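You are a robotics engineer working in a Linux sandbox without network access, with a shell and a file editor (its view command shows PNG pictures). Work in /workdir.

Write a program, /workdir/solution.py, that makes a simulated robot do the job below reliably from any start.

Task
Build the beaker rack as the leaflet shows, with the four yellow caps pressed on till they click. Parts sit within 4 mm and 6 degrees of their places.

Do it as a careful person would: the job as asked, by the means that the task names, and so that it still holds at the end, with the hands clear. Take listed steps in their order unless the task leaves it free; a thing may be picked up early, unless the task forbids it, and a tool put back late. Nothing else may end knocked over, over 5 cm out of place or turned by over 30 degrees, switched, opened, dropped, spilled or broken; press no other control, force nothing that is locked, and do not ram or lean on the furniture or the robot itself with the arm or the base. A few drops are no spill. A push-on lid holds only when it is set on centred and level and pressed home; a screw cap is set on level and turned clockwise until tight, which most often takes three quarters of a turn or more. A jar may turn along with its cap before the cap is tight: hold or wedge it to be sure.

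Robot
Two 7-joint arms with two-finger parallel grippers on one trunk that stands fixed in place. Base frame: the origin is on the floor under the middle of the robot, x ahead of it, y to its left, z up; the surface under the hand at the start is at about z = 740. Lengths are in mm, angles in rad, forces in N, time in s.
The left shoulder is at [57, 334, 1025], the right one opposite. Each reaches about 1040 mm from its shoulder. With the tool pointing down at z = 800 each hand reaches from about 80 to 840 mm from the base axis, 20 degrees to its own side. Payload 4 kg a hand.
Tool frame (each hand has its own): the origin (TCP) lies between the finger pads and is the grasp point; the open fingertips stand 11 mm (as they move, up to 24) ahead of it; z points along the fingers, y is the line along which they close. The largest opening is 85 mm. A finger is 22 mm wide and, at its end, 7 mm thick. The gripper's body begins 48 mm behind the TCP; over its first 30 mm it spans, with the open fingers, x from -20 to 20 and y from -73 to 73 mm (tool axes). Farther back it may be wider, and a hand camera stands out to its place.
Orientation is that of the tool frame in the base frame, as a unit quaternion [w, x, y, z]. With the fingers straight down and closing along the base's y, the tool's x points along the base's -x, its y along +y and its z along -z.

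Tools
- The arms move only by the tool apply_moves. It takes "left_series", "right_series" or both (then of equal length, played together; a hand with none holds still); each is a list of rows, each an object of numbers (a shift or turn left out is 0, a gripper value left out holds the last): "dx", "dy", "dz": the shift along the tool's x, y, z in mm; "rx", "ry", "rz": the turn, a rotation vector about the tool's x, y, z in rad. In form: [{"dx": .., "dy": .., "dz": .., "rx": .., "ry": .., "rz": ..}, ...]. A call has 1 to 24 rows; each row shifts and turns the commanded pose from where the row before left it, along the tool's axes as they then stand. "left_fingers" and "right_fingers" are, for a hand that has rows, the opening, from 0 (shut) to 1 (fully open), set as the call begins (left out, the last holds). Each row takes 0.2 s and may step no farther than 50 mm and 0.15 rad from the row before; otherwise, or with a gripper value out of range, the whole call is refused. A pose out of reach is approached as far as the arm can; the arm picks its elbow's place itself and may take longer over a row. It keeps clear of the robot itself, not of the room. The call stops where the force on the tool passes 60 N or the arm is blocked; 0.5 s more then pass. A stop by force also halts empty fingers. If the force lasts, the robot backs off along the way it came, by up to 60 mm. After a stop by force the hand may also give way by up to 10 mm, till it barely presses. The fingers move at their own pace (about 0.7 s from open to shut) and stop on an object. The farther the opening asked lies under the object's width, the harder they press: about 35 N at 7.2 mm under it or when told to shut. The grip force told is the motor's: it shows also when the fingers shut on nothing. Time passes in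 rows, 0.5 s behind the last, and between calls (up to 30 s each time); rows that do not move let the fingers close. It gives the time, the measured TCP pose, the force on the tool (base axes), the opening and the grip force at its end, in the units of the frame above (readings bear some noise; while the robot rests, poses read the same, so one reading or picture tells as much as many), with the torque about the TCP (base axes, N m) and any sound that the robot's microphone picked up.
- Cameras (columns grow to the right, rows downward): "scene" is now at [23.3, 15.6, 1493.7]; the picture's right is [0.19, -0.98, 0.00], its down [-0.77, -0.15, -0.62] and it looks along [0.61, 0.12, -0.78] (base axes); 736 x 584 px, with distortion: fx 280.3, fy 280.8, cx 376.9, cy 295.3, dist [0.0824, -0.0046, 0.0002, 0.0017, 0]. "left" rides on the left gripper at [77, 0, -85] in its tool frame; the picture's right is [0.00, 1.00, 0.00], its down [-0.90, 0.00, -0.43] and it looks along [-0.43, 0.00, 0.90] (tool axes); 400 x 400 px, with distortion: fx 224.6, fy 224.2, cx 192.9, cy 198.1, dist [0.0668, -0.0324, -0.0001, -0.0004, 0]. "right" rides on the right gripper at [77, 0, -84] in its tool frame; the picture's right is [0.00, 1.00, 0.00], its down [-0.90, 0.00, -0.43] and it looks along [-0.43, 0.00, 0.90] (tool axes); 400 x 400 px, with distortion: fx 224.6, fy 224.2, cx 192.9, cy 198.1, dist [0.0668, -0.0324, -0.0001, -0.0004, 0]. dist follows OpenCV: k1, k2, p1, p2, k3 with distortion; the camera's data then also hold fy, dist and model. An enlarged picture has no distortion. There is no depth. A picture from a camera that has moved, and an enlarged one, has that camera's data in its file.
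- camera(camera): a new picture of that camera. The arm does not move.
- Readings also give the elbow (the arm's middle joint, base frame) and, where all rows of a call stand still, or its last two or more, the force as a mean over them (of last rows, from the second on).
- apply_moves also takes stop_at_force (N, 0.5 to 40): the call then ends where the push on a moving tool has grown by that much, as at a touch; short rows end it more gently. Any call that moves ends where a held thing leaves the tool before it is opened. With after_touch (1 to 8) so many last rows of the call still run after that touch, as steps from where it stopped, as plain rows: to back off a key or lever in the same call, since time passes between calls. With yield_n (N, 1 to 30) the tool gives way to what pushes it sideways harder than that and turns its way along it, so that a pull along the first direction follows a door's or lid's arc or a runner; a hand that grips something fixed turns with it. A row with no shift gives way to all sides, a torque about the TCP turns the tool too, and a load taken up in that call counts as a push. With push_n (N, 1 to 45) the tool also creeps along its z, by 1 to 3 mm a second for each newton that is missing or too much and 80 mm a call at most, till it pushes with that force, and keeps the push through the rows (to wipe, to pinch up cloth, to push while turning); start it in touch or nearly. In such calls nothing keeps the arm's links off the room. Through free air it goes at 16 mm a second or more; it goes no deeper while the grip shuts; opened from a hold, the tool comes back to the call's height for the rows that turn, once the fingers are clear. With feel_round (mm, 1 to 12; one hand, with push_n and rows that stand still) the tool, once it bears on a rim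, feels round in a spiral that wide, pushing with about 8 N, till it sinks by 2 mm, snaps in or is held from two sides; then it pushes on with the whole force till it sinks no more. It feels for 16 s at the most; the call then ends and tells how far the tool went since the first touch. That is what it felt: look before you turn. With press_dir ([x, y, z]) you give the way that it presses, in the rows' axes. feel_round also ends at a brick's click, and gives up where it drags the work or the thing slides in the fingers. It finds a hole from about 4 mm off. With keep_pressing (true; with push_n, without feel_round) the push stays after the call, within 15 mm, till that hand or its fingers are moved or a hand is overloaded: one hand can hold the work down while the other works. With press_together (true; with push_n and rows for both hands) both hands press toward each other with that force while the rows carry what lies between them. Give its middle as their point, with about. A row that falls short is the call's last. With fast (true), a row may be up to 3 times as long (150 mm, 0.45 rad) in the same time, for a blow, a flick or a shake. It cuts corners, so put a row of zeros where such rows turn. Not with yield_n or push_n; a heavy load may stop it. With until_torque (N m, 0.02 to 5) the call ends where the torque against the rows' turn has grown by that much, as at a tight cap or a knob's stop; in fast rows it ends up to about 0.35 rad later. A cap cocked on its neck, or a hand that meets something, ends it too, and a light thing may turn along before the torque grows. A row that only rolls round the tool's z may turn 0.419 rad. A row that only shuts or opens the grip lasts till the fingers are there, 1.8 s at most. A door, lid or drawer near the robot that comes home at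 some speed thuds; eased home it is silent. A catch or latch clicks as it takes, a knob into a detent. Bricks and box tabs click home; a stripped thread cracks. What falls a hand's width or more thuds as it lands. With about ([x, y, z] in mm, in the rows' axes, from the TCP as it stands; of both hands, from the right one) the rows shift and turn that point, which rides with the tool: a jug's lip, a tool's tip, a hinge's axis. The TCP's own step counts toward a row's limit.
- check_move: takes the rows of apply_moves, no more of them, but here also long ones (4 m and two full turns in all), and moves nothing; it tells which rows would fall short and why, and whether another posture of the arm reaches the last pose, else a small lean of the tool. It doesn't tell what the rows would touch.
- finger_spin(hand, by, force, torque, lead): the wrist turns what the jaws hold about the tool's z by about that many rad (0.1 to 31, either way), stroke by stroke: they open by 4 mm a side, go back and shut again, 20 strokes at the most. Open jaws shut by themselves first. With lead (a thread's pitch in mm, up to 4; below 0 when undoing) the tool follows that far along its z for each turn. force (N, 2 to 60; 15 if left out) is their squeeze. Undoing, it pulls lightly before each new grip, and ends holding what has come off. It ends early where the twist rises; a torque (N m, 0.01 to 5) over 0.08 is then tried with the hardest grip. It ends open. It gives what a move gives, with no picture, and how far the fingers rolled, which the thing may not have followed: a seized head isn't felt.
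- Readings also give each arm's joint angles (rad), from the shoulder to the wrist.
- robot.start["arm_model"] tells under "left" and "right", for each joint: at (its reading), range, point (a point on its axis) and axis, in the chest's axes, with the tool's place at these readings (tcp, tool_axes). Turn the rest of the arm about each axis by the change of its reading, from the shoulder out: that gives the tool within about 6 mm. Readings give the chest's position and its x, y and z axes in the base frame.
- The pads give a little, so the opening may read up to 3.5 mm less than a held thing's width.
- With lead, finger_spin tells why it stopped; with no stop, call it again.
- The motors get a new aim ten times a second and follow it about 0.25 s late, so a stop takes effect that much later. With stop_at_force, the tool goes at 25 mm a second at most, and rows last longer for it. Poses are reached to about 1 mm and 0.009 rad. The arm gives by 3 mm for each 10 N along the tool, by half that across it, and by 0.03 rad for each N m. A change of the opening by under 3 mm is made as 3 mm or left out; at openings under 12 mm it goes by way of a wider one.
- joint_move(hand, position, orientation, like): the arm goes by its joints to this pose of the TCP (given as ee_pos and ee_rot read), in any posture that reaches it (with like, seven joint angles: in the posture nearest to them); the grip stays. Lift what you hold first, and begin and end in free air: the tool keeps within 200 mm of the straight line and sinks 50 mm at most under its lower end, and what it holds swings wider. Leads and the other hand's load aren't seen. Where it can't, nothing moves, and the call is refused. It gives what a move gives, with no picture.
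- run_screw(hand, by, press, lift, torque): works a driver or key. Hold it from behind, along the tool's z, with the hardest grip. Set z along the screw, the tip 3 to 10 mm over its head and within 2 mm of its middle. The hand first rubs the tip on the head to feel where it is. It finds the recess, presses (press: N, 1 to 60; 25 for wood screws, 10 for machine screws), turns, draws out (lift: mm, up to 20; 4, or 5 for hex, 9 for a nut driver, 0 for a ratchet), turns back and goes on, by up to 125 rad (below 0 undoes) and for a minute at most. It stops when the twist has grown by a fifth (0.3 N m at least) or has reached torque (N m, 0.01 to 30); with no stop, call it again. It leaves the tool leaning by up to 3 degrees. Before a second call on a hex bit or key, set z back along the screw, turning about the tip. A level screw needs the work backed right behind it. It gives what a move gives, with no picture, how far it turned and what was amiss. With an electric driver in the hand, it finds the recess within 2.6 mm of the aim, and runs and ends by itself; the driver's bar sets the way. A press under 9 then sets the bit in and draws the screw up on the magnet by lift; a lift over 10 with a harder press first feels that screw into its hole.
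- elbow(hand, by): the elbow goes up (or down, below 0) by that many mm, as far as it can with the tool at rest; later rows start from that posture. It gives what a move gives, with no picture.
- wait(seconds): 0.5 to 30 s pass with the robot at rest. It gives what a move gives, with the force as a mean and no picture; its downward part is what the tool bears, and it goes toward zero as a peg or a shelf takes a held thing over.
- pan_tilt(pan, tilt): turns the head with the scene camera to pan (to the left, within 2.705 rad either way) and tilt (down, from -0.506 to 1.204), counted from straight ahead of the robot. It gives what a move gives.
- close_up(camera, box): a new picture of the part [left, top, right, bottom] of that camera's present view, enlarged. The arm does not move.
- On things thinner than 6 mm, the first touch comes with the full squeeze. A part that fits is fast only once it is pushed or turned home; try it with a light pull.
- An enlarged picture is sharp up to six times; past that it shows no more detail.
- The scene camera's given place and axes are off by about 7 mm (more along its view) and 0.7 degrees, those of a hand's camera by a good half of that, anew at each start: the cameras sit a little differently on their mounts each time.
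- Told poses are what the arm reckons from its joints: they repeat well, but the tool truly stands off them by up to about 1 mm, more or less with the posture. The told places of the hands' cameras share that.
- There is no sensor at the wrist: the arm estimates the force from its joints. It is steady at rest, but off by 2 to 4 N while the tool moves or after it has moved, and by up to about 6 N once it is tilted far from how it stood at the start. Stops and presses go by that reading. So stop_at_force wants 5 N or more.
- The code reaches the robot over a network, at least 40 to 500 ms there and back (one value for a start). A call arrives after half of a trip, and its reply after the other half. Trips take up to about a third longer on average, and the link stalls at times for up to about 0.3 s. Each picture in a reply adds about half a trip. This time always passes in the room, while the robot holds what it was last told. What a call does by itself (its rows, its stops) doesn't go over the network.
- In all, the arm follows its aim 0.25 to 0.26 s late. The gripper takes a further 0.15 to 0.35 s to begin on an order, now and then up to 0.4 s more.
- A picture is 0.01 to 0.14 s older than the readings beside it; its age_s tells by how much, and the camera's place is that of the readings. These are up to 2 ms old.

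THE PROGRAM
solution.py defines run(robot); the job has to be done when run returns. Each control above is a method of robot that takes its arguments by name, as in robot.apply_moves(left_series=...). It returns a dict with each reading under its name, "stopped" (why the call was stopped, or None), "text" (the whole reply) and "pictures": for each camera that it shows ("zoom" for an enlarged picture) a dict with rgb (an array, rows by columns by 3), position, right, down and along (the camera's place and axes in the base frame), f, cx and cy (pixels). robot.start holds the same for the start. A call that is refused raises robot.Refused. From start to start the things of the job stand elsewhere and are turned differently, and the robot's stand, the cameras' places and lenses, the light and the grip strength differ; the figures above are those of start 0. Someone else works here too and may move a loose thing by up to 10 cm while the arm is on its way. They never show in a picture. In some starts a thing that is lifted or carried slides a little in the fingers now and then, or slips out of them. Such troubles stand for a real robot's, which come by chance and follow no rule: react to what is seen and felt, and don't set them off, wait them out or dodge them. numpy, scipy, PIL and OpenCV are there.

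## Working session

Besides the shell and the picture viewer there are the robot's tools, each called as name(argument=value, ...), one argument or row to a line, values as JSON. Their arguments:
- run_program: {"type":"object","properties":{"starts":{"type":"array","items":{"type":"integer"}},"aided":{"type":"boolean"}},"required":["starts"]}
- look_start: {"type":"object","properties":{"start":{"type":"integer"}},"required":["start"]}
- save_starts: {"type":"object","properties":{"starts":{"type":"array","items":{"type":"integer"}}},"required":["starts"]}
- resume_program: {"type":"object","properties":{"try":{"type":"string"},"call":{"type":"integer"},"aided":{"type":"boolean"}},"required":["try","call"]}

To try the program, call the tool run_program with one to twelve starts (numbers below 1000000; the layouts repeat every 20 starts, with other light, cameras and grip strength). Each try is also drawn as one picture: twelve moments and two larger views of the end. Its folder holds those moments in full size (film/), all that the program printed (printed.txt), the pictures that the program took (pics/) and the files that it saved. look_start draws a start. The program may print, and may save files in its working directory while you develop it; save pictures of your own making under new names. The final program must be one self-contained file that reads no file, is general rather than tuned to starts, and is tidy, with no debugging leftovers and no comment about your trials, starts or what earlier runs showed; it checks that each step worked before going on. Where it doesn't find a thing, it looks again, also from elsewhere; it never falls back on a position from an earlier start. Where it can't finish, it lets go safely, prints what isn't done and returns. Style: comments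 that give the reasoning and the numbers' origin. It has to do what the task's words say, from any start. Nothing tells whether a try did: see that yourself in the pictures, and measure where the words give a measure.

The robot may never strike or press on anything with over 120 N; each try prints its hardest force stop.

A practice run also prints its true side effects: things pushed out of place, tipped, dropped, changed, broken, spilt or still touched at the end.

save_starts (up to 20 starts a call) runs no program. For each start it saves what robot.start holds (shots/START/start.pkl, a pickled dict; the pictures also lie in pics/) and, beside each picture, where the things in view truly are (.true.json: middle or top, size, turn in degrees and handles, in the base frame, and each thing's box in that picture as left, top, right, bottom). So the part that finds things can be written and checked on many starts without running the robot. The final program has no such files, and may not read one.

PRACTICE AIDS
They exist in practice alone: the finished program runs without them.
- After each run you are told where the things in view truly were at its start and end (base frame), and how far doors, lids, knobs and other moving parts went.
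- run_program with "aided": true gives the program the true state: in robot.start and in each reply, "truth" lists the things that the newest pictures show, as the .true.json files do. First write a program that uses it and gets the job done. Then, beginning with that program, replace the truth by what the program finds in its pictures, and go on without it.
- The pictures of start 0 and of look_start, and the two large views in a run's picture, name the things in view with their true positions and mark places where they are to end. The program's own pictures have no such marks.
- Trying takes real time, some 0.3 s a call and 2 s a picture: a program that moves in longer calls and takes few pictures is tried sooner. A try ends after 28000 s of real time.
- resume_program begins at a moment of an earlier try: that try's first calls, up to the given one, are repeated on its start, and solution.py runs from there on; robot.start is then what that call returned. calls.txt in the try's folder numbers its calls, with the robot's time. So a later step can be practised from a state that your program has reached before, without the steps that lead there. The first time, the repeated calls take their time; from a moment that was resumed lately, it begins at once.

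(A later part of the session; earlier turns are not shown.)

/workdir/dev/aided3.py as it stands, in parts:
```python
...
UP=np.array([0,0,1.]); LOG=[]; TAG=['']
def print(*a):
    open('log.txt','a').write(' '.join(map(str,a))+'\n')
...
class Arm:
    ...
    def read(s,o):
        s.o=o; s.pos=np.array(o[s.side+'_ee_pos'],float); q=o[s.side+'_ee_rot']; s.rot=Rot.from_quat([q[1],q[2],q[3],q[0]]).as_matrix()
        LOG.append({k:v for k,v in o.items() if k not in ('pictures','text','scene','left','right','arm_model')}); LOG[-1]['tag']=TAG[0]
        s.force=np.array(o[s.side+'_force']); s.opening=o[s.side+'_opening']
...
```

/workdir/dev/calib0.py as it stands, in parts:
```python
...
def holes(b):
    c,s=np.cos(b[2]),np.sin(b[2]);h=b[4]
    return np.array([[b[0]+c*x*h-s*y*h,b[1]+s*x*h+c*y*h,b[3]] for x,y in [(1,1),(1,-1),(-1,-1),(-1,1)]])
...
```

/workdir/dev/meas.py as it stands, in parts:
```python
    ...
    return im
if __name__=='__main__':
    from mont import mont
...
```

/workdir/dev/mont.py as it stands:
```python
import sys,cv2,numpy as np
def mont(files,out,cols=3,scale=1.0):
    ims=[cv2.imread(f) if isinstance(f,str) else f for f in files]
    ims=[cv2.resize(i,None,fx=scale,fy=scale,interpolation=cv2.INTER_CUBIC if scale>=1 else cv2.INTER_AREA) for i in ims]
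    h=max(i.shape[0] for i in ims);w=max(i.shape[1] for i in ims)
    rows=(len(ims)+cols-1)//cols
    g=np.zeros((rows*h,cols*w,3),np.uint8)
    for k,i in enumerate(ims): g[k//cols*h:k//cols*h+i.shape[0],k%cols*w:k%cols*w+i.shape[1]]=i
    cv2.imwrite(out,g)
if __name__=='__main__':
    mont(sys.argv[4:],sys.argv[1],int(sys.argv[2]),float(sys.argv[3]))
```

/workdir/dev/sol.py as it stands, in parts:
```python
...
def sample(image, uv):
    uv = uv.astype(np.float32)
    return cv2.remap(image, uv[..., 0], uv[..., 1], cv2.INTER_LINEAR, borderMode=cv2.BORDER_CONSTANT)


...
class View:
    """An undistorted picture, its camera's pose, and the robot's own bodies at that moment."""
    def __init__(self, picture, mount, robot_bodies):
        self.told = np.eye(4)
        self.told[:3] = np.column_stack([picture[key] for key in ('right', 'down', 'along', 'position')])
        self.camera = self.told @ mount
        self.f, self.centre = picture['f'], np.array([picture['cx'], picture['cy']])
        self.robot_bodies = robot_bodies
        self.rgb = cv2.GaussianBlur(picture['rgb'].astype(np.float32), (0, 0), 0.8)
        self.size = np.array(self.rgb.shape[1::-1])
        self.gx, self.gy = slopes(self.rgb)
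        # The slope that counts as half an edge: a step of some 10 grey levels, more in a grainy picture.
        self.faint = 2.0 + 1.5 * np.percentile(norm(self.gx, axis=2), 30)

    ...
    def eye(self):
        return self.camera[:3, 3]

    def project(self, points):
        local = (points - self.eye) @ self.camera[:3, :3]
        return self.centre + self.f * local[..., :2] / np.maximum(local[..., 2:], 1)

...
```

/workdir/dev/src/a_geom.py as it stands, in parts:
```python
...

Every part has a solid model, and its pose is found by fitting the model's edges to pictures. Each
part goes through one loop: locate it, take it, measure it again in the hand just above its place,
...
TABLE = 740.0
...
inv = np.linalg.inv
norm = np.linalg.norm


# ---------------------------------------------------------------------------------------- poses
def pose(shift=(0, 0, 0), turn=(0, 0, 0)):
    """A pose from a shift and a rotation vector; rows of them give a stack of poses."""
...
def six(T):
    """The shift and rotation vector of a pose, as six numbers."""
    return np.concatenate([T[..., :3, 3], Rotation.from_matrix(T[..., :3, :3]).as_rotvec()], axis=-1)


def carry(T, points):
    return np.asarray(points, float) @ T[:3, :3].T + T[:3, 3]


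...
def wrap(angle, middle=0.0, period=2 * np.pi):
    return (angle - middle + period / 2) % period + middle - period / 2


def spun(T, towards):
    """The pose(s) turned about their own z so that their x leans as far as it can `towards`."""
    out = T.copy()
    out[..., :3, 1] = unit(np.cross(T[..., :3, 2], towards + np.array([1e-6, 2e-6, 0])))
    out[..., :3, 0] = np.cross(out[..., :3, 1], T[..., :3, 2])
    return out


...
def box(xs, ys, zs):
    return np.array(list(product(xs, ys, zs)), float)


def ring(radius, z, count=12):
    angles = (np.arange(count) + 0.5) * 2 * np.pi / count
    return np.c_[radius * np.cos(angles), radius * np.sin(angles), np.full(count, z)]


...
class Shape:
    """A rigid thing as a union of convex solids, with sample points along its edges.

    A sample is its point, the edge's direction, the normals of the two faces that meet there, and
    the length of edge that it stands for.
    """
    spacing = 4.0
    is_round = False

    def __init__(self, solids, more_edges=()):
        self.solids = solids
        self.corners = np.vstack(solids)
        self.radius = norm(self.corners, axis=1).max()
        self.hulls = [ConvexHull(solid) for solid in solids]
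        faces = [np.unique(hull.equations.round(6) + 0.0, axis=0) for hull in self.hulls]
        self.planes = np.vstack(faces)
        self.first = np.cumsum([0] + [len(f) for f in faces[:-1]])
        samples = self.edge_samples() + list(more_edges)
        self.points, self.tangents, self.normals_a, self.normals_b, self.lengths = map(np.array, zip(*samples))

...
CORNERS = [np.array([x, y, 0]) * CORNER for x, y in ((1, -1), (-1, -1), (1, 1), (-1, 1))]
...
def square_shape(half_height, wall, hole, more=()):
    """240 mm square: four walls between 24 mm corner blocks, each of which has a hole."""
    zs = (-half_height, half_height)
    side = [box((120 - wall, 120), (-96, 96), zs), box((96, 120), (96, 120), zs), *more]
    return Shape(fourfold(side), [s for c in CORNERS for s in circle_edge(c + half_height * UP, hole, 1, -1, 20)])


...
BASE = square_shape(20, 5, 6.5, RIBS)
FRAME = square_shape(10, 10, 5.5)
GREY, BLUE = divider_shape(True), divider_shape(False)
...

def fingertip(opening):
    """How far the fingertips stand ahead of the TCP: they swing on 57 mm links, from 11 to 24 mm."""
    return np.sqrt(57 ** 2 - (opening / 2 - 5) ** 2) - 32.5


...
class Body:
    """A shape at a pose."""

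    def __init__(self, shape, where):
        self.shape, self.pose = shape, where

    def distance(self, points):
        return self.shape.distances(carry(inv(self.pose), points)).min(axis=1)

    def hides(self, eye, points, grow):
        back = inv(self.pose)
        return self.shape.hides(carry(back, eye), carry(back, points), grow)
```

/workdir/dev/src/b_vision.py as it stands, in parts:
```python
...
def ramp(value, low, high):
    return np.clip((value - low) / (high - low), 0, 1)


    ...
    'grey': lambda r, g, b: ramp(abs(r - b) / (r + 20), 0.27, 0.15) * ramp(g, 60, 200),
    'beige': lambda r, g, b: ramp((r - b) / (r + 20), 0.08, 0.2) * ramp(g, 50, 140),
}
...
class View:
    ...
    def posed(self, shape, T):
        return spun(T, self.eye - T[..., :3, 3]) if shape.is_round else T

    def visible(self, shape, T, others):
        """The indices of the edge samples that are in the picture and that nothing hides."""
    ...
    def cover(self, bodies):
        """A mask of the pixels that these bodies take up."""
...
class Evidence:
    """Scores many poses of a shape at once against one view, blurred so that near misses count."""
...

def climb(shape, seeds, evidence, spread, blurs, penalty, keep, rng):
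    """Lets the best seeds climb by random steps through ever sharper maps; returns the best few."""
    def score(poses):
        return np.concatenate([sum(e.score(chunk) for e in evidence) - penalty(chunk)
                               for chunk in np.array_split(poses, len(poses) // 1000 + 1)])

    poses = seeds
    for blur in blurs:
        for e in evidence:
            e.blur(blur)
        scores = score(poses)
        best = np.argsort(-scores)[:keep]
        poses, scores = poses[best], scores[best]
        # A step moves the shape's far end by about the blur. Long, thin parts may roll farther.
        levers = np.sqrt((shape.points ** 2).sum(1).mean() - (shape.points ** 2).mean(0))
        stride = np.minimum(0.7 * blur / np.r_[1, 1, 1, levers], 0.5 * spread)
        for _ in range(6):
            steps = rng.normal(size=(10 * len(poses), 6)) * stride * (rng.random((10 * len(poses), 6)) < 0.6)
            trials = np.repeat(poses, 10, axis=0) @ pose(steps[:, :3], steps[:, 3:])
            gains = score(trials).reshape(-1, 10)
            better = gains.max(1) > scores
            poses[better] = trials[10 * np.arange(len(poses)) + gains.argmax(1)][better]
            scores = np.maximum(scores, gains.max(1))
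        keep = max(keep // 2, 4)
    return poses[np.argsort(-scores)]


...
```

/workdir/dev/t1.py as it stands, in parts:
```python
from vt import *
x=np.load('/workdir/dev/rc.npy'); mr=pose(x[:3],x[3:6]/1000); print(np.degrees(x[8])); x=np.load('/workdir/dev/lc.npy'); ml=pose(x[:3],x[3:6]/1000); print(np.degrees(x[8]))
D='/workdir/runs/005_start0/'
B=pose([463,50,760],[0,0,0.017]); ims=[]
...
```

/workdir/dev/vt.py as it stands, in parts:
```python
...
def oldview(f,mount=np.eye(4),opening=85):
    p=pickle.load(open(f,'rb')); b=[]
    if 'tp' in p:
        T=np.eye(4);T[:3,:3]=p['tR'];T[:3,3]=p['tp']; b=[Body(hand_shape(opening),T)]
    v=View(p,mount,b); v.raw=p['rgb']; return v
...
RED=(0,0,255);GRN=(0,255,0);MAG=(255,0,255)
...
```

View /workdir/dev/m.png

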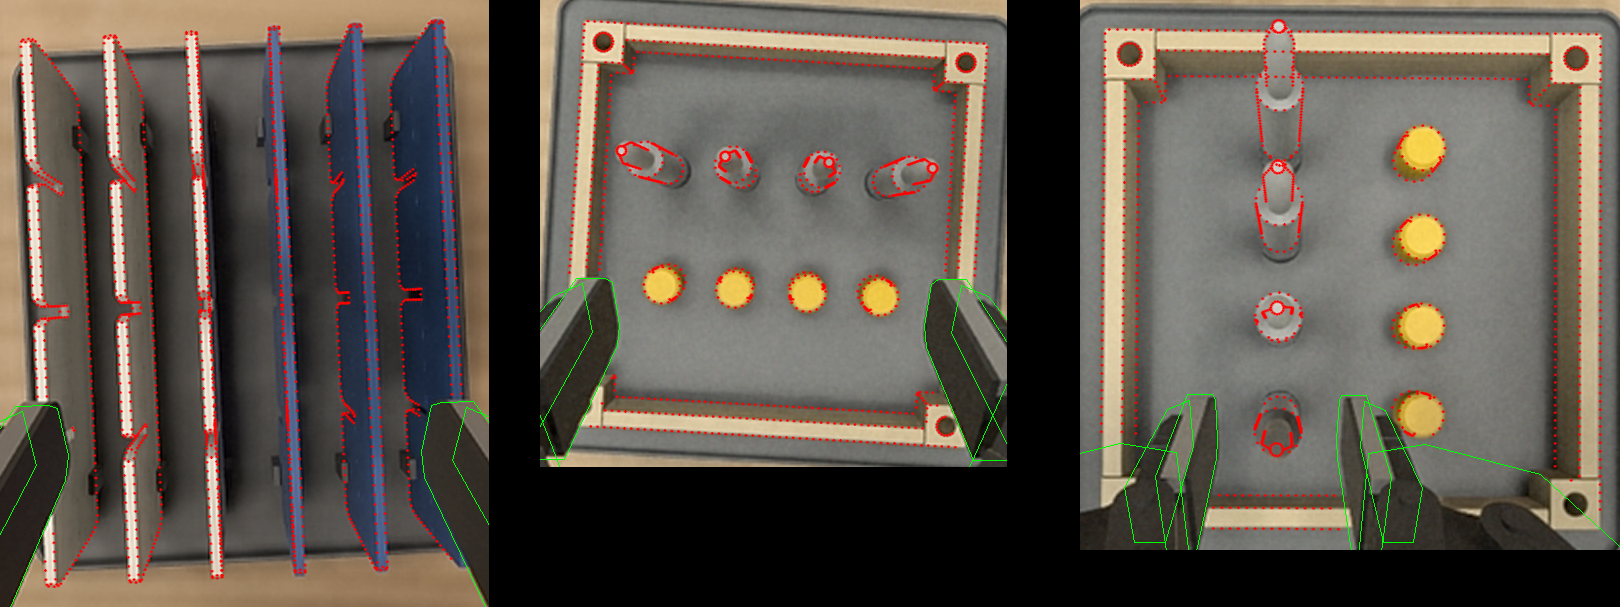

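```bash
cd /workdir/dev; cat > t2.py <<'E'
from vt import *
def startview(i,cam='scene',k=2):
    s=pickle.load(open(f'/workdir/shots/{i}/start.pkl','rb')); p=dict(s['pictures'][cam])
    K=np.array([[p['f'],0,p['cx']],[0,p['fy'],p['cy']],[0,0,1]]); h,w=p['rgb'].shape[:2]
    K2=np.array([[p['f']*k,0,p['cx']*k],[0,p['f']*k,p['cy']*k],[0,0,1]])
    m=cv2.initUndistortRectifyMap(K,p['dist'],None,K2,(int(w*k),int(h*k)),cv2.CV_32FC1)
    p['rgb']=cv2.remap(p['rgb'],*m,cv2.INTER_CUBIC); p['f']*=k;p['cx']*=k;p['cy']*=k
    v=View(p,np.eye(4),[]); v.raw=p['rgb']; return v
def truth(i): return json.load(open(f'/workdir/shots/{i}/pics/000_scene.true.json'))['things']
def ortho(v,O,ax,ay,rng,ppm):
    u=np.arange(rng[0],rng[1],1/ppm); w=np.arange(rng[3],rng[2],-1/ppm)
    X=np.array(O,float)+u[None,:,None]*np.array(ax,float)+w[:,None,None]*np.array(ay,float)
    return sample(np.ascontiguousarray(v.raw[:,:,::-1]),v.project(X))
if __name__=='__main__':
    ims=[]
    for i in range(20):
        v=startview(i); c=truth(i)[0]['centre']
        im=ortho(v,[c[0],c[1],740],[0,-1,0],[1,0,0],(-520,520,-330,330),0.38)
        for x,col in ((170,RED),(-250,GRN)): y=int((330-x)*0.38); cv2.line(im,(0,y),(400,y),col,1)
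        cv2.putText(im,f'{i} {c[0]:.0f} {c[1]:.0f}',(5,240),0,0.5,(0,255,255),1); ims.append(im)
    mont(ims,'m.png',4)
E
python t2.py
```

```text
(no output)
```

View /workdir/dev/m.png

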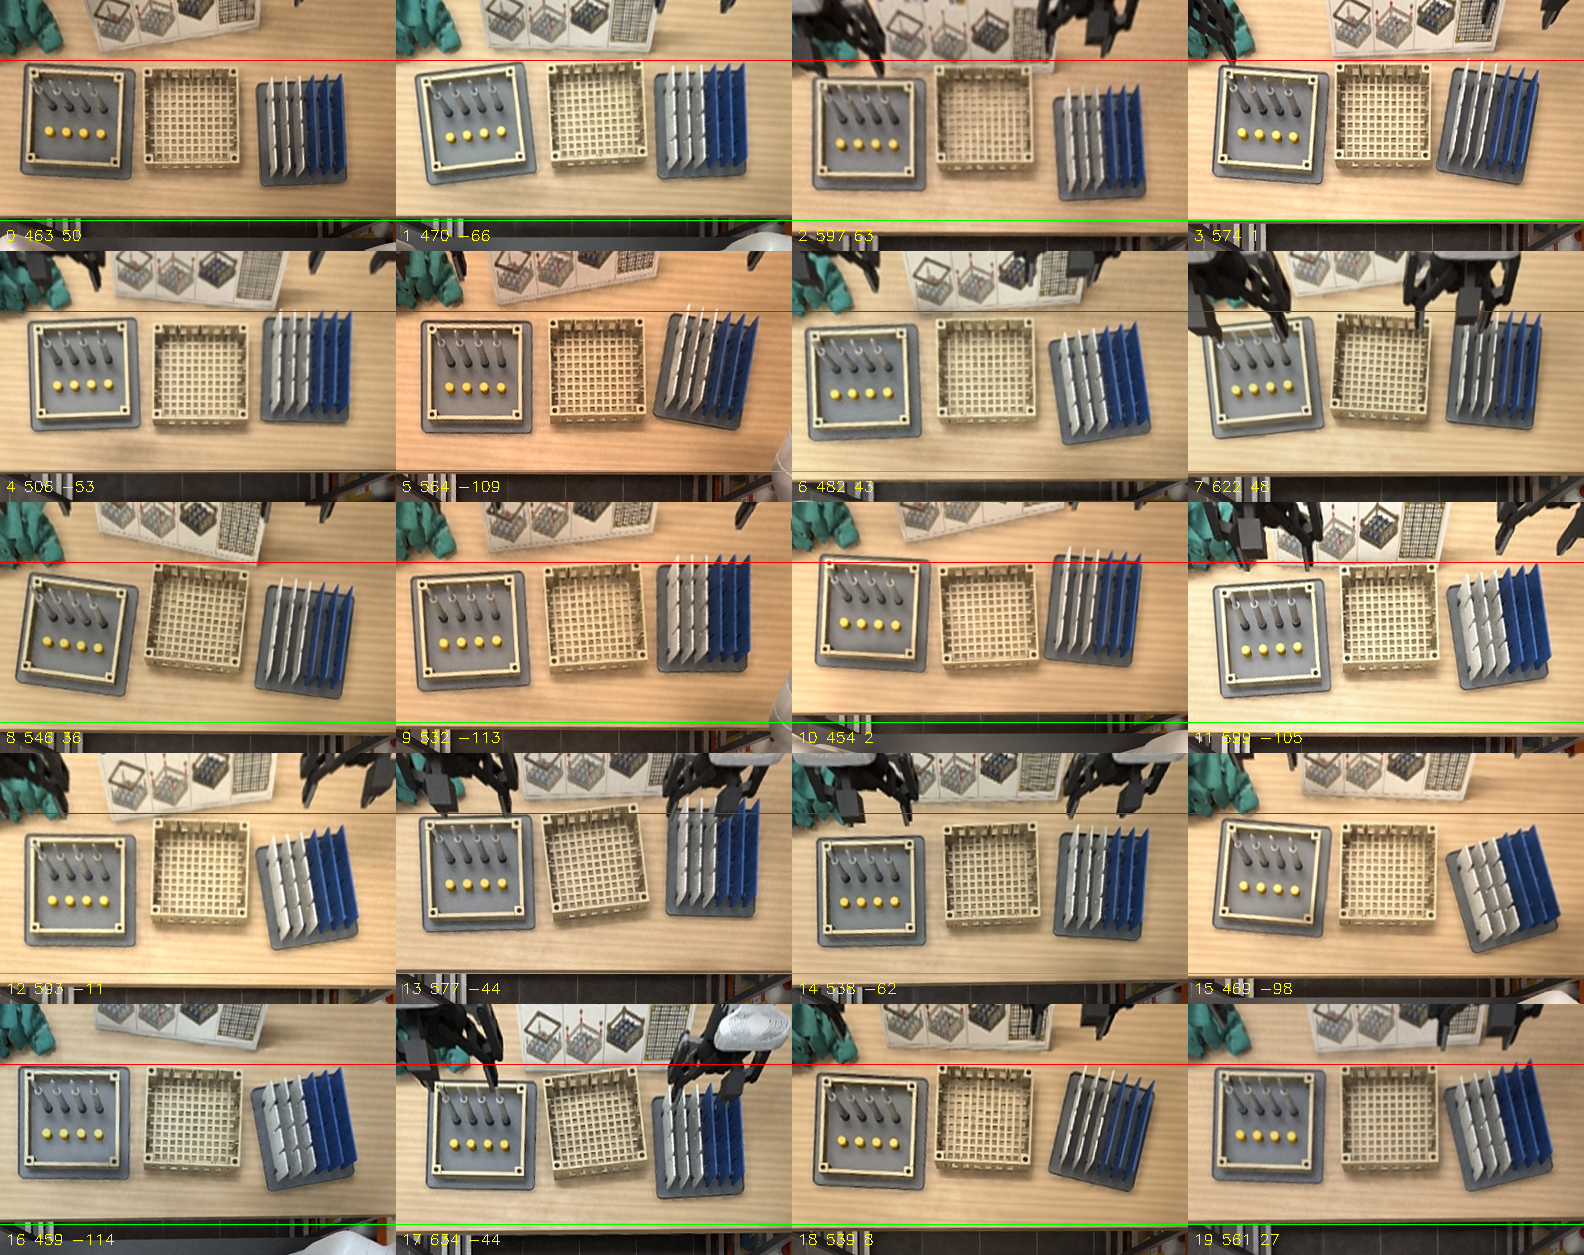

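```bash
cd /workdir/dev; cat > t3.py <<'E'
from t2 import *
for i,pts in ((3,[(349,207),(493,210),(348,86),(507,85)]),(12,[(334,262),(474,257),(330,156),(481,152)])):
    s=pickle.load(open(f'/workdir/shots/{i}/start.pkl','rb')); p=s['pictures']['scene']
    K=np.array([[p['f'],0,p['cx']],[0,p['fy'],p['cy']],[0,0,1]])
    n=cv2.undistortPoints(np.array(pts,float)[:,None],K,p['dist'])[:,0]; d=np.c_[n,np.ones(4)]@np.array([p['right'],p['down'],p['along']]); o=p['position']
    at=lambda k,z:o+d[k]*(z-o[2])/d[k][2]
    W=norm(at(0,740)-at(1,740)); z=min(range(740,1200),key=lambda z:abs(norm(at(2,z)-at(3,z))-W))
    print(W,at(0,740),at(1,740),at(2,z),at(3,z),truth(i)[0]['centre'])
x=np.load('/workdir/dev/rc.npy'); mr=pose(x[:3],x[3:6]/1000); x=np.load('/workdir/dev/lc.npy'); ml=pose(x[:3],x[3:6]/1000)
def grid(im,rng,ppm,st=10):
    im=(255*(im/255.)**0.6).astype(np.uint8)
    for t in range(int(np.ceil(rng[0]/st))*st,int(rng[1]),st):
        x=int(round((t-rng[0])*ppm)); cv2.line(im,(x,0),(x,8),RED,1)
        if t%(2*st)==0: cv2.putText(im,str(t),(x-8,20),0,0.35,(0,255,255),1)
    for t in range(int(np.ceil(rng[2]/st))*st,int(rng[3]),st):
        y=int(round((rng[3]-t)*ppm)); cv2.line(im,(0,y),(8,y),RED,1)
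        if t%(2*st)==0: cv2.putText(im,str(t),(10,y+4),0,0.35,(0,255,255),1)
    return im
D='/workdir/runs/'
a=np.radians(2.3); ex=np.array([np.cos(a),np.sin(a),0]); ey=np.cross(UP,ex)
r1=(-140,140,-140,140); r2=(-130,130,-10,70); r3=(-30,30,-10,50)
mont([grid(ortho(oldview(D+'008_start0/a1.pkl',mr),[437,-238.5,746],-ey,ex,r1,2),r1,2),
 np.vstack([grid(ortho(oldview(D+'005_start0/div_side.pkl',mr),[433,-147,744],ex,UP,r2,2),r2,2)]),
 grid(ortho(oldview(D+'005_start0/post_side.pkl',ml),[500,347,744],[0,-1,0],UP,(-70,70,-15,110),4),(-70,70,-15,110),4)],'m.png',3)
E
python t3.py
```

```text
437.05775038077854 [750.59 143.5  740.  ] [ 765.54 -293.3   740.  ] [981.69 154.95 960.  ] [1005.77 -281.55  960.  ] [574.0, 1.0, 760.0]
441.942179280546 [741.88 220.77 740.  ] [ 809.6  -215.95  740.  ] [938.38 244.28 976.  ] [1001.46 -193.32  976.  ] [593.0, -11.0, 760.0]
```

View /workdir/dev/m.png

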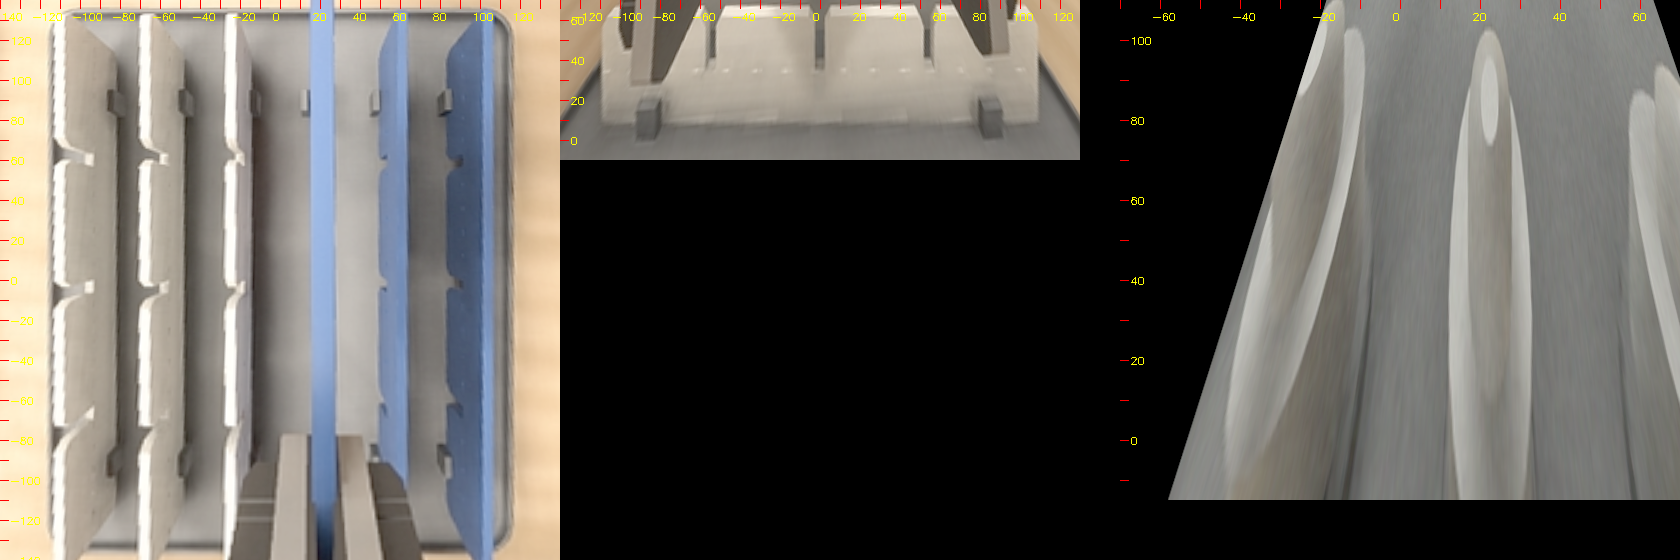

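```bash
cd /workdir/dev/src; python - <<'E'
s=open('b_vision.py').read()
i=s.index('def climb(')
s=s[:i]+'''class Guess:
    """A guessed pose, and its uncertainty along and about some axes (the thing's own, if none are given)."""

    def __init__(self, where, spread, axes=None):
        self.pose, self.spread = where, np.asarray(spread, float)
        self.pivot = np.eye(4) if axes is None else inv(where) @ axes

    def moved(self, poses, steps):
        return poses @ self.pivot @ pose(steps[..., :3], steps[..., 3:]) @ inv(self.pivot)

    def offsets(self, poses):
        return six(inv(self.pose @ self.pivot) @ poses @ self.pivot)


def level_guess(where, shift, turn):
    """A guess for a thing that may have been pushed about, but neither lifted nor tilted."""
    return Guess(where, (shift, shift, 0.3, 0.002, 0.002, turn), pose(where[:3, 3]))


def climb(shape, seeds, evidence, guess, blurs, penalty, keep):
    """Lets the best seeds climb by random steps through ever sharper maps; returns the best few."""
    def score(poses):
        return np.concatenate([sum(e.score(chunk) for e in evidence) - penalty(chunk)
                               for chunk in np.array_split(poses, len(poses) // 500 + 1)])

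    # A step moves the shape's edges by about the blur, so a long, thin part may roll far in one.
    squares = (carry(inv(guess.pivot), shape.points) ** 2).mean(0)
    levers = np.r_[1, 1, 1, np.sqrt(squares.sum() - squares)]
    poses = seeds
    for blur in blurs:
        for e in evidence:
            e.blur(blur)
        scores = score(poses)
        best = np.argsort(-scores)[:keep]
        poses, scores = poses[best], scores[best]
        stride = np.minimum(0.7 * blur / levers, 0.5 * guess.spread)
        for _ in range(6):
            size = (10 * len(poses), 6)
            trials = guess.moved(np.repeat(poses, 10, axis=0), RNG.normal(size=size) * stride * (RNG.random(size) < 0.6))
            gains = score(trials).reshape(-1, 10)
            better = gains.max(1) > scores
            poses[better] = trials[10 * np.arange(len(poses)) + gains.argmax(1)][better]
            scores = np.maximum(scores, gains.max(1))
        keep = max(keep // 2, 4)
    return poses[np.argsort(-scores)]


def refine(shape, T, guess, views, others):
    """Gauss-Newton fit of the visible edges to the nearest crests in the pictures.

    Returns the pose, the length of edge that lies on a crest, and the length that should be visible.
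    """
    offsets = np.arange(-5, 5.1, 0.5)
    for round_no, reach in enumerate((2.5, 2.0, 1.5, 1.2, 1.0, 1.0)):
        if round_no % 3 == 0:
            seen = [view.visible(shape, T, others) for view in views]
        matrix, vector = np.diag(guess.spread ** -2), -guess.offsets(T) / guess.spread ** 2
        matched = shown = 0.0
        for view, index in zip(views, seen):
            if not len(index):
                continue
            drawn, axes = view.posed(shape, T), T @ guess.pivot
            points = carry(drawn, shape.points[index])
            uv, depth = view.project(points), (points - view.eye) @ view.camera[:3, 2]
            across = np.cross(points - view.eye, shape.tangents[index] @ drawn[:3, :3].T)
            normal = across @ view.camera[:3, :2]
            length = norm(normal, axis=1) + 1e-6
            normal, across = normal / length[:, None], across / length[:, None]
            line = uv[:, None] + offsets[:, None] * normal[:, None]
            gx, gy = sample(view.gx, line), sample(view.gy, line)
            nx, ny = normal[:, 0, None, None], normal[:, 1, None, None]
            slope, slant = norm(gx * nx + gy * ny, axis=2), norm(gy * nx - gx * ny, axis=2)
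            left, mid, right = slope[:, :-2], slope[:, 1:-1], slope[:, 2:]
            crest = (mid > left) & (mid >= right) & (slant[:, 1:-1] < 0.6 * mid)
            offset = offsets[1:-1] + 0.25 * crest * (right - left) / np.maximum(2 * mid - left - right, 1e-6)
            weight = crest * mid ** 2 / (mid ** 2 + 3 * view.faint ** 2) * np.exp(-0.5 * (offset / reach) ** 2)
            pick = np.arange(len(index)), weight.argmax(1)
            lengths = shape.lengths[index] * np.minimum(length / depth, 1)
            weight, offset = weight[pick] * lengths, offset[pick]
            matched, shown = matched + weight.sum(), shown + lengths.sum()
            push = (across * (view.f / depth)[:, None]) @ axes[:3, :3]
            jacobian = np.c_[push, np.cross(carry(inv(axes), points), push)]
            # Each 10 mm of edge counts as one measurement, good to 0.5 pixel and 0.3 mm of the model.
            weight = weight / 10 / (0.5 ** 2 + (0.3 * view.f / depth) ** 2)
            matrix, vector = matrix + (jacobian.T * weight) @ jacobian, vector + jacobian.T @ (weight * offset)
        T = guess.moved(T, np.linalg.solve(matrix, vector))
    return T, matched, shown


def apart(shape, T, other):
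    """The farthest that any point of the shape lies from where it would be at the other pose."""
    if shape.is_round:
        T = spun(T, other[:3, 0])
    return norm(carry(T, shape.corners) - carry(other, shape.corners), axis=1).max()


def best_of(shape, candidates, count, guess_for, views, others, penalty):
    """Refines so many distinct candidates; returns the best pose and the share of its edges that is borne out."""
    tried = []
    for T in candidates:
        if len(tried) < count and all(apart(shape, T, other) > 1.5 for other in tried):
            tried.append(T)
    fits = [refine(shape, T, guess_for(T), views, others) for T in tried]
    T, matched, shown = max(fits, key=lambda f: f[1] - 0.25 * f[2] - penalty(f[0]))
    return T, matched / (shown + 0.3 * shape.radius)


def fit(shape, colour, guess, views, others):
    """The pose near a guess, and how well the pictures bear it out (0 to 1)."""
    evidence = [Evidence(v, shape, colour, v.visible(shape, guess.pose, others), [], guess.pose[:3, 3]) for v in views]

    def penalty(poses):
        return 0.015 * shape.radius * ((guess.offsets(poses) / guess.spread) ** 2).sum(-1)

    seeds = guess.moved(guess.pose, RNG.normal(size=(500, 6)) * guess.spread * np.linspace(0, 1.5, 500)[:, None])
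    doubt = max(guess.spread[:3].max(), guess.spread[3:].max() * shape.radius)
    found = climb(shape, seeds, evidence, guess, [b for b in (6, 3) if b < 0.7 * doubt] + [1.5, 0.8], penalty, 16)
    return best_of(shape, [found[0], guess.pose, *found[1:]], 4, lambda T: guess, views, others, penalty)


def seek(shape, colour, seeds, spread, views, others):
    """The best pose among widely strewn seeds. What known things of the same colour explain is left out."""
    alike = [body for body in others if body.colour == colour]
    evidence = [Evidence(v, shape, colour, np.arange(len(shape.points)), alike + v.robot_bodies, seeds[:, :3, 3].mean(0))
                for v in views]

    def sunk(poses):
        lowest = (poses[..., 2, :3] @ shape.corners.T).min(-1) + poses[..., 2, 3]
        return 0.1 * shape.radius * np.maximum(TABLE - 2 - lowest, 0)

    def misplaced(T):
        points = carry(T, shape.points)
        return sunk(T) + sum(4 * shape.lengths[body.distance(points) < -1].sum() for body in others)

    found = climb(shape, seeds, evidence, Guess(seeds[0], spread), (10, 6, 3, 1.5), sunk, 160)
    return best_of(shape, found, 8, lambda T: Guess(T, spread), views, others, misplaced)

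'''
open('b_vision.py','w').write(s)
s=open('a_geom.py').read()
s=s.replace("norm = np.linalg.norm\n","norm = np.linalg.norm\nRNG = np.random.default_rng(0)\n")
s=s.replace('''    """A shape at a pose."""

    def __init__(self, shape, where):
        self.shape, self.pose = shape, where
''','''    """A shape at a pose."""

    def __init__(self, shape, where, colour=None):
        self.shape, self.pose, self.colour = shape, where, colour
''')
s=s.replace('''

def fingertip(opening):''','''
# What the kit comes on. The dividers stand 34 mm apart in clips; the posts stand in a row of collars
# inside the frame, opposite a row of caps. These layouts only tell where to look first.
CLIP_ROWS = 34.0 * np.array([2.5, 1.5, 0.5, -0.5, -1.5, -2.5])
TRAY_ROWS = (66.0, 22.0, -22.0, -66.0)
DIVIDER_TRAY = Shape([box((-135, 135), (-117, 117), (0, 4))]
                     + [box((x - 6, x + 6), (y - 6, y + 6), (4, 20)) for x in (-87, 87) for y in CLIP_ROWS])
FRAME_TRAY = Shape([box((-142, 142), (-142, 142), (0, 4))]
                   + [np.vstack([ring(10, 4), ring(10, 16)]) + [35, y, 0] for y in TRAY_ROWS])
BLUE_TRIO = Shape([solid + [0, y, 0] for solid in BLUE.solids for y in (-34, 0, 34)])
# The leaflet leans back at about 45 degrees from as little as 140 mm behind the base's middle.
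LEAFLET = Shape([box((150 + 20 * k, 400), (-330, 330), (24 * k, 24 * k + 24)) for k in range(10)], spacing=20)


def fingertip(opening):''')
s=s.replace('''    spacing = 4.0
    is_round = False

    def __init__(self, solids, more_edges=()):
        self.solids = solids
''','''    is_round = False

    def __init__(self, solids, more_edges=(), spacing=4.0):
        self.solids, self.spacing = solids, spacing
''')
open('a_geom.py','w').write(s)
E
cd ..; cat > t4.py <<'E'
from t2 import *
def strewn(n,xs,ys,z,yaw):
    return pose(np.c_[RNG.uniform(*xs,n),RNG.uniform(*ys,n),np.full(n,z)],RNG.uniform(-yaw,yaw,n)[:,None]*UP)
PLAIN=square_shape(20,5,6.5); L=(20,20,.3,.002,.002,.2)
for i in range(20):
    v=startview(i,k=1.5); tr=truth(i); t=time.time()
    F,qf=seek(FRAME,'beige',strewn(20000,(330,780),(-300,600),754,.8),L,[v],[])
    B,qb=seek(PLAIN,'beige',strewn(15000,(330,780),(-300,300),760,.8),L,[v],[Body(FRAME,F,'beige')])
    D,qd=seek(BLUE_TRIO,'blue',strewn(15000,(330,780),(-650,0),772,.8),L,[v],[])
    e=lambda T,k:np.r_[T[:2,3]-tr[k]['centre'][:2],wrap(np.degrees(six(T)[5])-tr[k]['yaw'],0,90)].round(0)
    print(i,e(F,7),round(qf,2),e(B,0),round(qb,2),e(D,4),round(qd,2),round(time.time()-t,1))
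E
python t4.py
```

```text
0 [ 5. 15.  0.] 0.78 [28. 16. -1.] 0.47 [ 4. 17. -0.] 0.61 1.2
1 [14. -2. -0.] 0.76 [41. -2. -0.] 0.5 [16. -6.  0.] 0.6 1.2
2 [-0. 18.  0.] 0.67 [-48.  35.  -2.] 0.38 [-5. 12.  1.] 0.5 1.2
3 [ 8.  8. -0.] 0.82 [28.  6.  3.] 0.43 [7. 8. 0.] 0.65 1.2
4 [-12.  -5.  -0.] 0.74 [-10.  -3.  -0.] 0.55 [-8. -4.  1.] 0.53 1.2
5 [-1. -2.  0.] 0.78 [18. -2. -0.] 0.52 [-4. -5.  0.] 0.55 1.1
6 [-5. 13.  0.] 0.68 [23.  9.  2.] 0.4 [-3.  2.  1.] 0.57 1.2
7 [ 1. 12.  0.] 0.69 [48.  7. -1.] 0.35 [ 3. 10.  1.] 0.64 1.2
8 [10.  2. -1.] 0.83 [28. -0. -0.] 0.56 [ 3.  1. -1.] 0.65 1.1
9 [15. 11. -0.] 0.58 [26.  7. -0.] 0.54 [ 4. -4. -0.] 0.58 1.2
10 [12.  6. -0.] 0.8 [37. 10.  0.] 0.4 [15.  2.  0.] 0.65 1.2
11 [ 5. -2.  0.] 0.8 [ 5. -3.  0.] 0.7 [ 5. -7. -0.] 0.62 1.2
12 [-2. -4. -0.] 0.78 [ 2. -7.  2.] 0.39 [-6. -5. -0.] 0.57 1.2
13 [22.  6. -0.] 0.68 [64.  3.  0.] 0.45 [20. -5. -0.] 0.51 1.2
14 [-10.  -5.   1.] 0.73 [16.  1.  1.] 0.51 [-1.  2.  1.] 0.58 1.3
15 [-7. -1. -0.] 0.77 [-6. -0.  0.] 0.63 [-5. -5.  0.] 0.59 1.2
16 [ 7. 19.  1.] 0.77 [75. 15. -3.] 0.39 [14. 15.  0.] 0.61 1.3
17 [-4. -3.  0.] 0.69 [0. 0. 1.] 0.64 [1. 5. 0.] 0.54 1.3
18 [11. 15.  0.] 0.81 [12. 15. -0.] 0.67 [11. 16. -0.] 0.63 1.2
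19 [ 6. -8.  0.] 0.78 [52. -9.  3.] 0.37 [ 15. -15.   1.] 0.53 1.2
```

```bash
cd /workdir/dev/src; python - <<'E'
s=open('b_vision.py').read()
s=s.replace('''    'beige': lambda''','''    'dark': lambda r, g, b: ramp(g, 120, 40),
    'beige': lambda''')
s=s.replace('''def seek(shape, colour, seeds, spread, views, others):
    """The best pose among widely strewn seeds. What known things of the same colour explain is left out."""
    alike = [body for body in others if body.colour == colour]
    evidence = [Evidence(v, shape, colour, np.arange(len(shape.points)), alike + v.robot_bodies, seeds[:, :3, 3].mean(0))
                for v in views]
''','''def seek(shape, colour, seeds, spread, views, others):
    """The best pose among widely strewn seeds. What known things of the same colour explain is left out."""
    alike = [body for body in others if body.colour == colour]
    # The base is as pale as the table and full of edges; what stands out is its four dark holes.
    probe, colour = (BASE_HOLES, 'dark') if shape is BASE else (shape, colour)
    evidence = [Evidence(v, probe, colour, np.arange(len(probe.points)), alike + v.robot_bodies, seeds[:, :3, 3].mean(0))
                for v in views]
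''')
s=s.replace("found = climb(shape, seeds, evidence, Guess(seeds[0], spread), (10, 6, 3, 1.5), sunk, 160)","found = climb(probe, seeds, evidence, Guess(seeds[0], spread), (8, 5, 3, 1.5), sunk, 160)")
open('b_vision.py','w').write(s)
s=open('a_geom.py').read()
s=s.replace("FRAME = square_shape","BASE_HOLES = Shape([np.vstack([ring(6.5, 19.5, 8), ring(6.5, 20, 8)]) + c for c in CORNERS], spacing=6)\nFRAME = square_shape")
open('a_geom.py','w').write(s)
E
cd ..; sed -i 's/seek(PLAIN,.beige.,strewn(15000/seek(BASE,"beige",strewn(40000/' t4.py; python t4.py
```

```text
0 [ 6. 16.  0.] 0.78 [ 309. -190.   10.] 0.21 [ 3. 17. -0.] 0.61 1.5
1 [14. -2. -0.] 0.76 [158. 317.  40.] 0.14 [16. -7.  0.] 0.6 1.3
2 [ 0. 17.  0.] 0.67 [ -24. -107.    1.] 0.32 [-4. 12.  1.] 0.5 1.4
3 [ 8.  8. -0.] 0.82 [  53. -115.   -2.] 0.28 [7. 8. 0.] 0.66 1.3
4 [-11.  -5.  -0.] 0.74 [ 136. -146.  -19.] 0.19 [-9. -4.  0.] 0.53 1.4
5 [-0. -1.  0.] 0.78 [ 56. 225.   7.] 0.21 [ 2. 29.  0.] 0.58 1.4
6 [-5. 14.  0.] 0.68 [ 288. -299.    7.] 0.17 [-2.  1.  1.] 0.57 1.4
7 [ 2. 13.  0.] 0.69 [ 53. 236.  16.] 0.15 [3. 9. 1.] 0.64 1.4
8 [ 9.  2. -1.] 0.83 [ 205. -156.  -10.] 0.21 [ 8. 35. -1.] 0.67 1.4
9 [14. 11. -0.] 0.57 [151. 347. -44.] 0.16 [ 5. -5. -0.] 0.58 1.4
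10 [12.  6. -0.] 0.8 [308. 278.  -5.] 0.2 [16.  2.  0.] 0.65 1.4
11 [ 5. -2.  0.] 0.8 [ 16. 156.  -1.] 0.25 [ 5. -7. -0.] 0.61 1.4
12 [-1. -3. -0.] 0.78 [  22. -201.   -5.] 0.18 [-6. -5. -0.] 0.57 1.5
13 [23.  7. -0.] 0.68 [ 90. 214.  17.] 0.16 [20. -5. -0.] 0.5 1.5
14 [-11.  -5.   1.] 0.73 [245. 236.   8.] 0.24 [-0.  1.  1.] 0.58 1.4
15 [-7. -1. -0.] 0.77 [ 264. -166.   -2.] 0.22 [-4. -5.  0.] 0.59 1.4
16 [ 7. 19.  1.] 0.77 [310. 110.  -5.] 0.21 [14. 15.  1.] 0.61 1.4
17 [-4. -3.  0.] 0.69 [ 19. 107.  -9.] 0.23 [0. 5. 0.] 0.54 1.4
18 [12. 16.  1.] 0.81 [ 197. -286.   -7.] 0.16 [19. 49. -0.] 0.65 1.4
19 [ 7. -8.  0.] 0.78 [ 57. 169.   4.] 0.2 [ 14. -14.   1.] 0.53 1.3
```

```bash
cd /workdir/dev/src; python - <<'E'
s=open('b_vision.py').read()
s=s.replace('''    'dark': lambda r, g, b: ramp(g, 120, 40),
''','')
i=s.index('def seek(')
s=s[:i]+'''def seek(shape, colour, seeds, spread, views, others):
    """The best pose among widely strewn seeds. What known things of the same colour explain is left out."""
    alike = [body for body in others if body.colour == colour]
    evidence = [Evidence(v, shape, colour, np.arange(len(shape.points)), alike + v.robot_bodies, seeds[:, :3, 3].mean(0))
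                for v in views]

    def sunk(poses):
        lowest = (poses[..., 2, :3] @ shape.corners.T).min(-1) + poses[..., 2, 3]
        return 0.1 * shape.radius * np.maximum(TABLE - 2 - lowest, 0)

    def unlikely(T):
        inside = sum(shape.lengths[body.distance(carry(T, shape.points)) < -1].sum() for body in others)
        return sunk(T) + 4 * inside - sum(e.score(T[None])[0] for e in evidence)

    found = climb(shape, seeds, evidence, Guess(seeds[0], spread), (10, 6, 3, 1.5), sunk, 160)
    return best_of(shape, found, 8, lambda T: Guess(T, spread), views, others, unlikely)


def seek_base(view, others):
    """The base is as pale as the table and full of edges; what stands out is its square of four dark holes."""
    cell = 2.0
    xs, ys = np.arange(150, 950, cell), np.arange(-550, 550, cell)
    plane = np.stack(np.broadcast_arrays(xs[:, None], ys, TABLE + 40), axis=-1)
    top = sample(view.rgb[..., 0] * ~view.cover(others), view.project(plane))
    around = cv2.morphologyEx(top, cv2.MORPH_CLOSE, cv2.getStructuringElement(cv2.MORPH_ELLIPSE, (9, 9)))
    spots = cv2.GaussianBlur((around - top) / (around + 40), (0, 0), 1.5)
    squares = []
    for yaw in np.radians(np.arange(-45, 45)):
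        shifts = (carry(pose(turn=yaw * UP), CORNERS)[:, :2] / cell).round().astype(int)
        weakest = np.min([np.roll(spots, shift, axis=(0, 1)) for shift in shifts], axis=0)
        i, j = np.unravel_index(weakest.argmax(), weakest.shape)
        squares.append((weakest[i, j], pose([xs[i], ys[j], TABLE + 20], yaw * UP)))
    squares.sort(key=lambda square: -square[0])
    return best_of(BASE, [T for _, T in squares], 10, lambda T: Guess(T, (3, 3, 3, 0.01, 0.01, 0.02)), [view], others,
                   lambda T: 0)

'''
open('b_vision.py','w').write(s)
s=open('a_geom.py').read()
s=s.replace("BASE_HOLES = Shape([np.vstack([ring(6.5, 19.5, 8), ring(6.5, 20, 8)]) + c for c in CORNERS], spacing=6)\n","")
open('a_geom.py','w').write(s)
E
cd ..; sed -i 's/B,qb=seek(.*/B,qb=seek_base(v,[Body(FRAME,F)])/' t4.py; python t4.py
```

```text
0 [ 5. 15.  0.] 0.78 [ 5. 16. -0.] 0.57 [ 3. 18. -0.] 0.61 1.1
1 [14. -2. -0.] 0.76 [12. -3. -0.] 0.55 [16. -6.  0.] 0.6 1.0
2 [ 0. 18.  0.] 0.68 [-6. 12. -0.] 0.53 [-5. 12.  1.] 0.5 1.1
3 [ 9.  9. -0.] 0.82 [7. 9. 1.] 0.6 [7. 8. 0.] 0.65 1.1
4 [-11.  -5.  -0.] 0.74 [-10.  -3.  -0.] 0.51 [-9. -4.  0.] 0.53 1.0
5 [-1. -2. -0.] 0.78 [-4. -2.  0.] 0.6 [-4. -4.  0.] 0.55 1.1
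6 [-5. 13.  0.] 0.68 [-12.   8.  -0.] 0.5 [-2.  1.  1.] 0.57 1.1
7 [ 2. 12.  0.] 0.69 [-1. 11.  1.] 0.55 [4. 9. 1.] 0.63 1.1
8 [10.  2. -1.] 0.83 [ 4.  2. -0.] 0.58 [ 3.  1. -1.] 0.65 1.0
9 [14. 11. -0.] 0.58 [-2.  5.  0.] 0.57 [ 4. -4. -0.] 0.59 1.1
10 [12.  6. -0.] 0.8 [11.  4.  1.] 0.54 [16.  2.  0.] 0.65 1.0
11 [ 5. -2.  0.] 0.8 [ 1. -2.  0.] 0.62 [ 5. -7. -0.] 0.62 1.1
12 [-1. -3. -0.] 0.78 [-4. -4. -1.] 0.53 [-5. -6. -0.] 0.57 1.1
13 [23.  6. -0.] 0.68 [14.  1.  0.] 0.58 [20. -5. -0.] 0.51 1.0
14 [-10.  -5.   1.] 0.72 [-3. -0.  1.] 0.58 [1. 1. 1.] 0.58 1.1
15 [-7. -1. -0.] 0.76 [-8.  0. -0.] 0.54 [-4. -6.  1.] 0.59 1.0
16 [ 7. 19.  1.] 0.77 [ 7. 18.  1.] 0.56 [14. 16.  0.] 0.6 1.0
17 [-6.  1.  2.] 0.62 [5. 0. 1.] 0.62 [ 0.  5. -0.] 0.54 1.1
18 [11. 15.  1.] 0.81 [11. 15. -0.] 0.6 [11. 15. -0.] 0.63 1.0
19 [ 6. -8.  0.] 0.78 [ 5. -9.  0.] 0.51 [ 14. -15.   1.] 0.53 1.1
```

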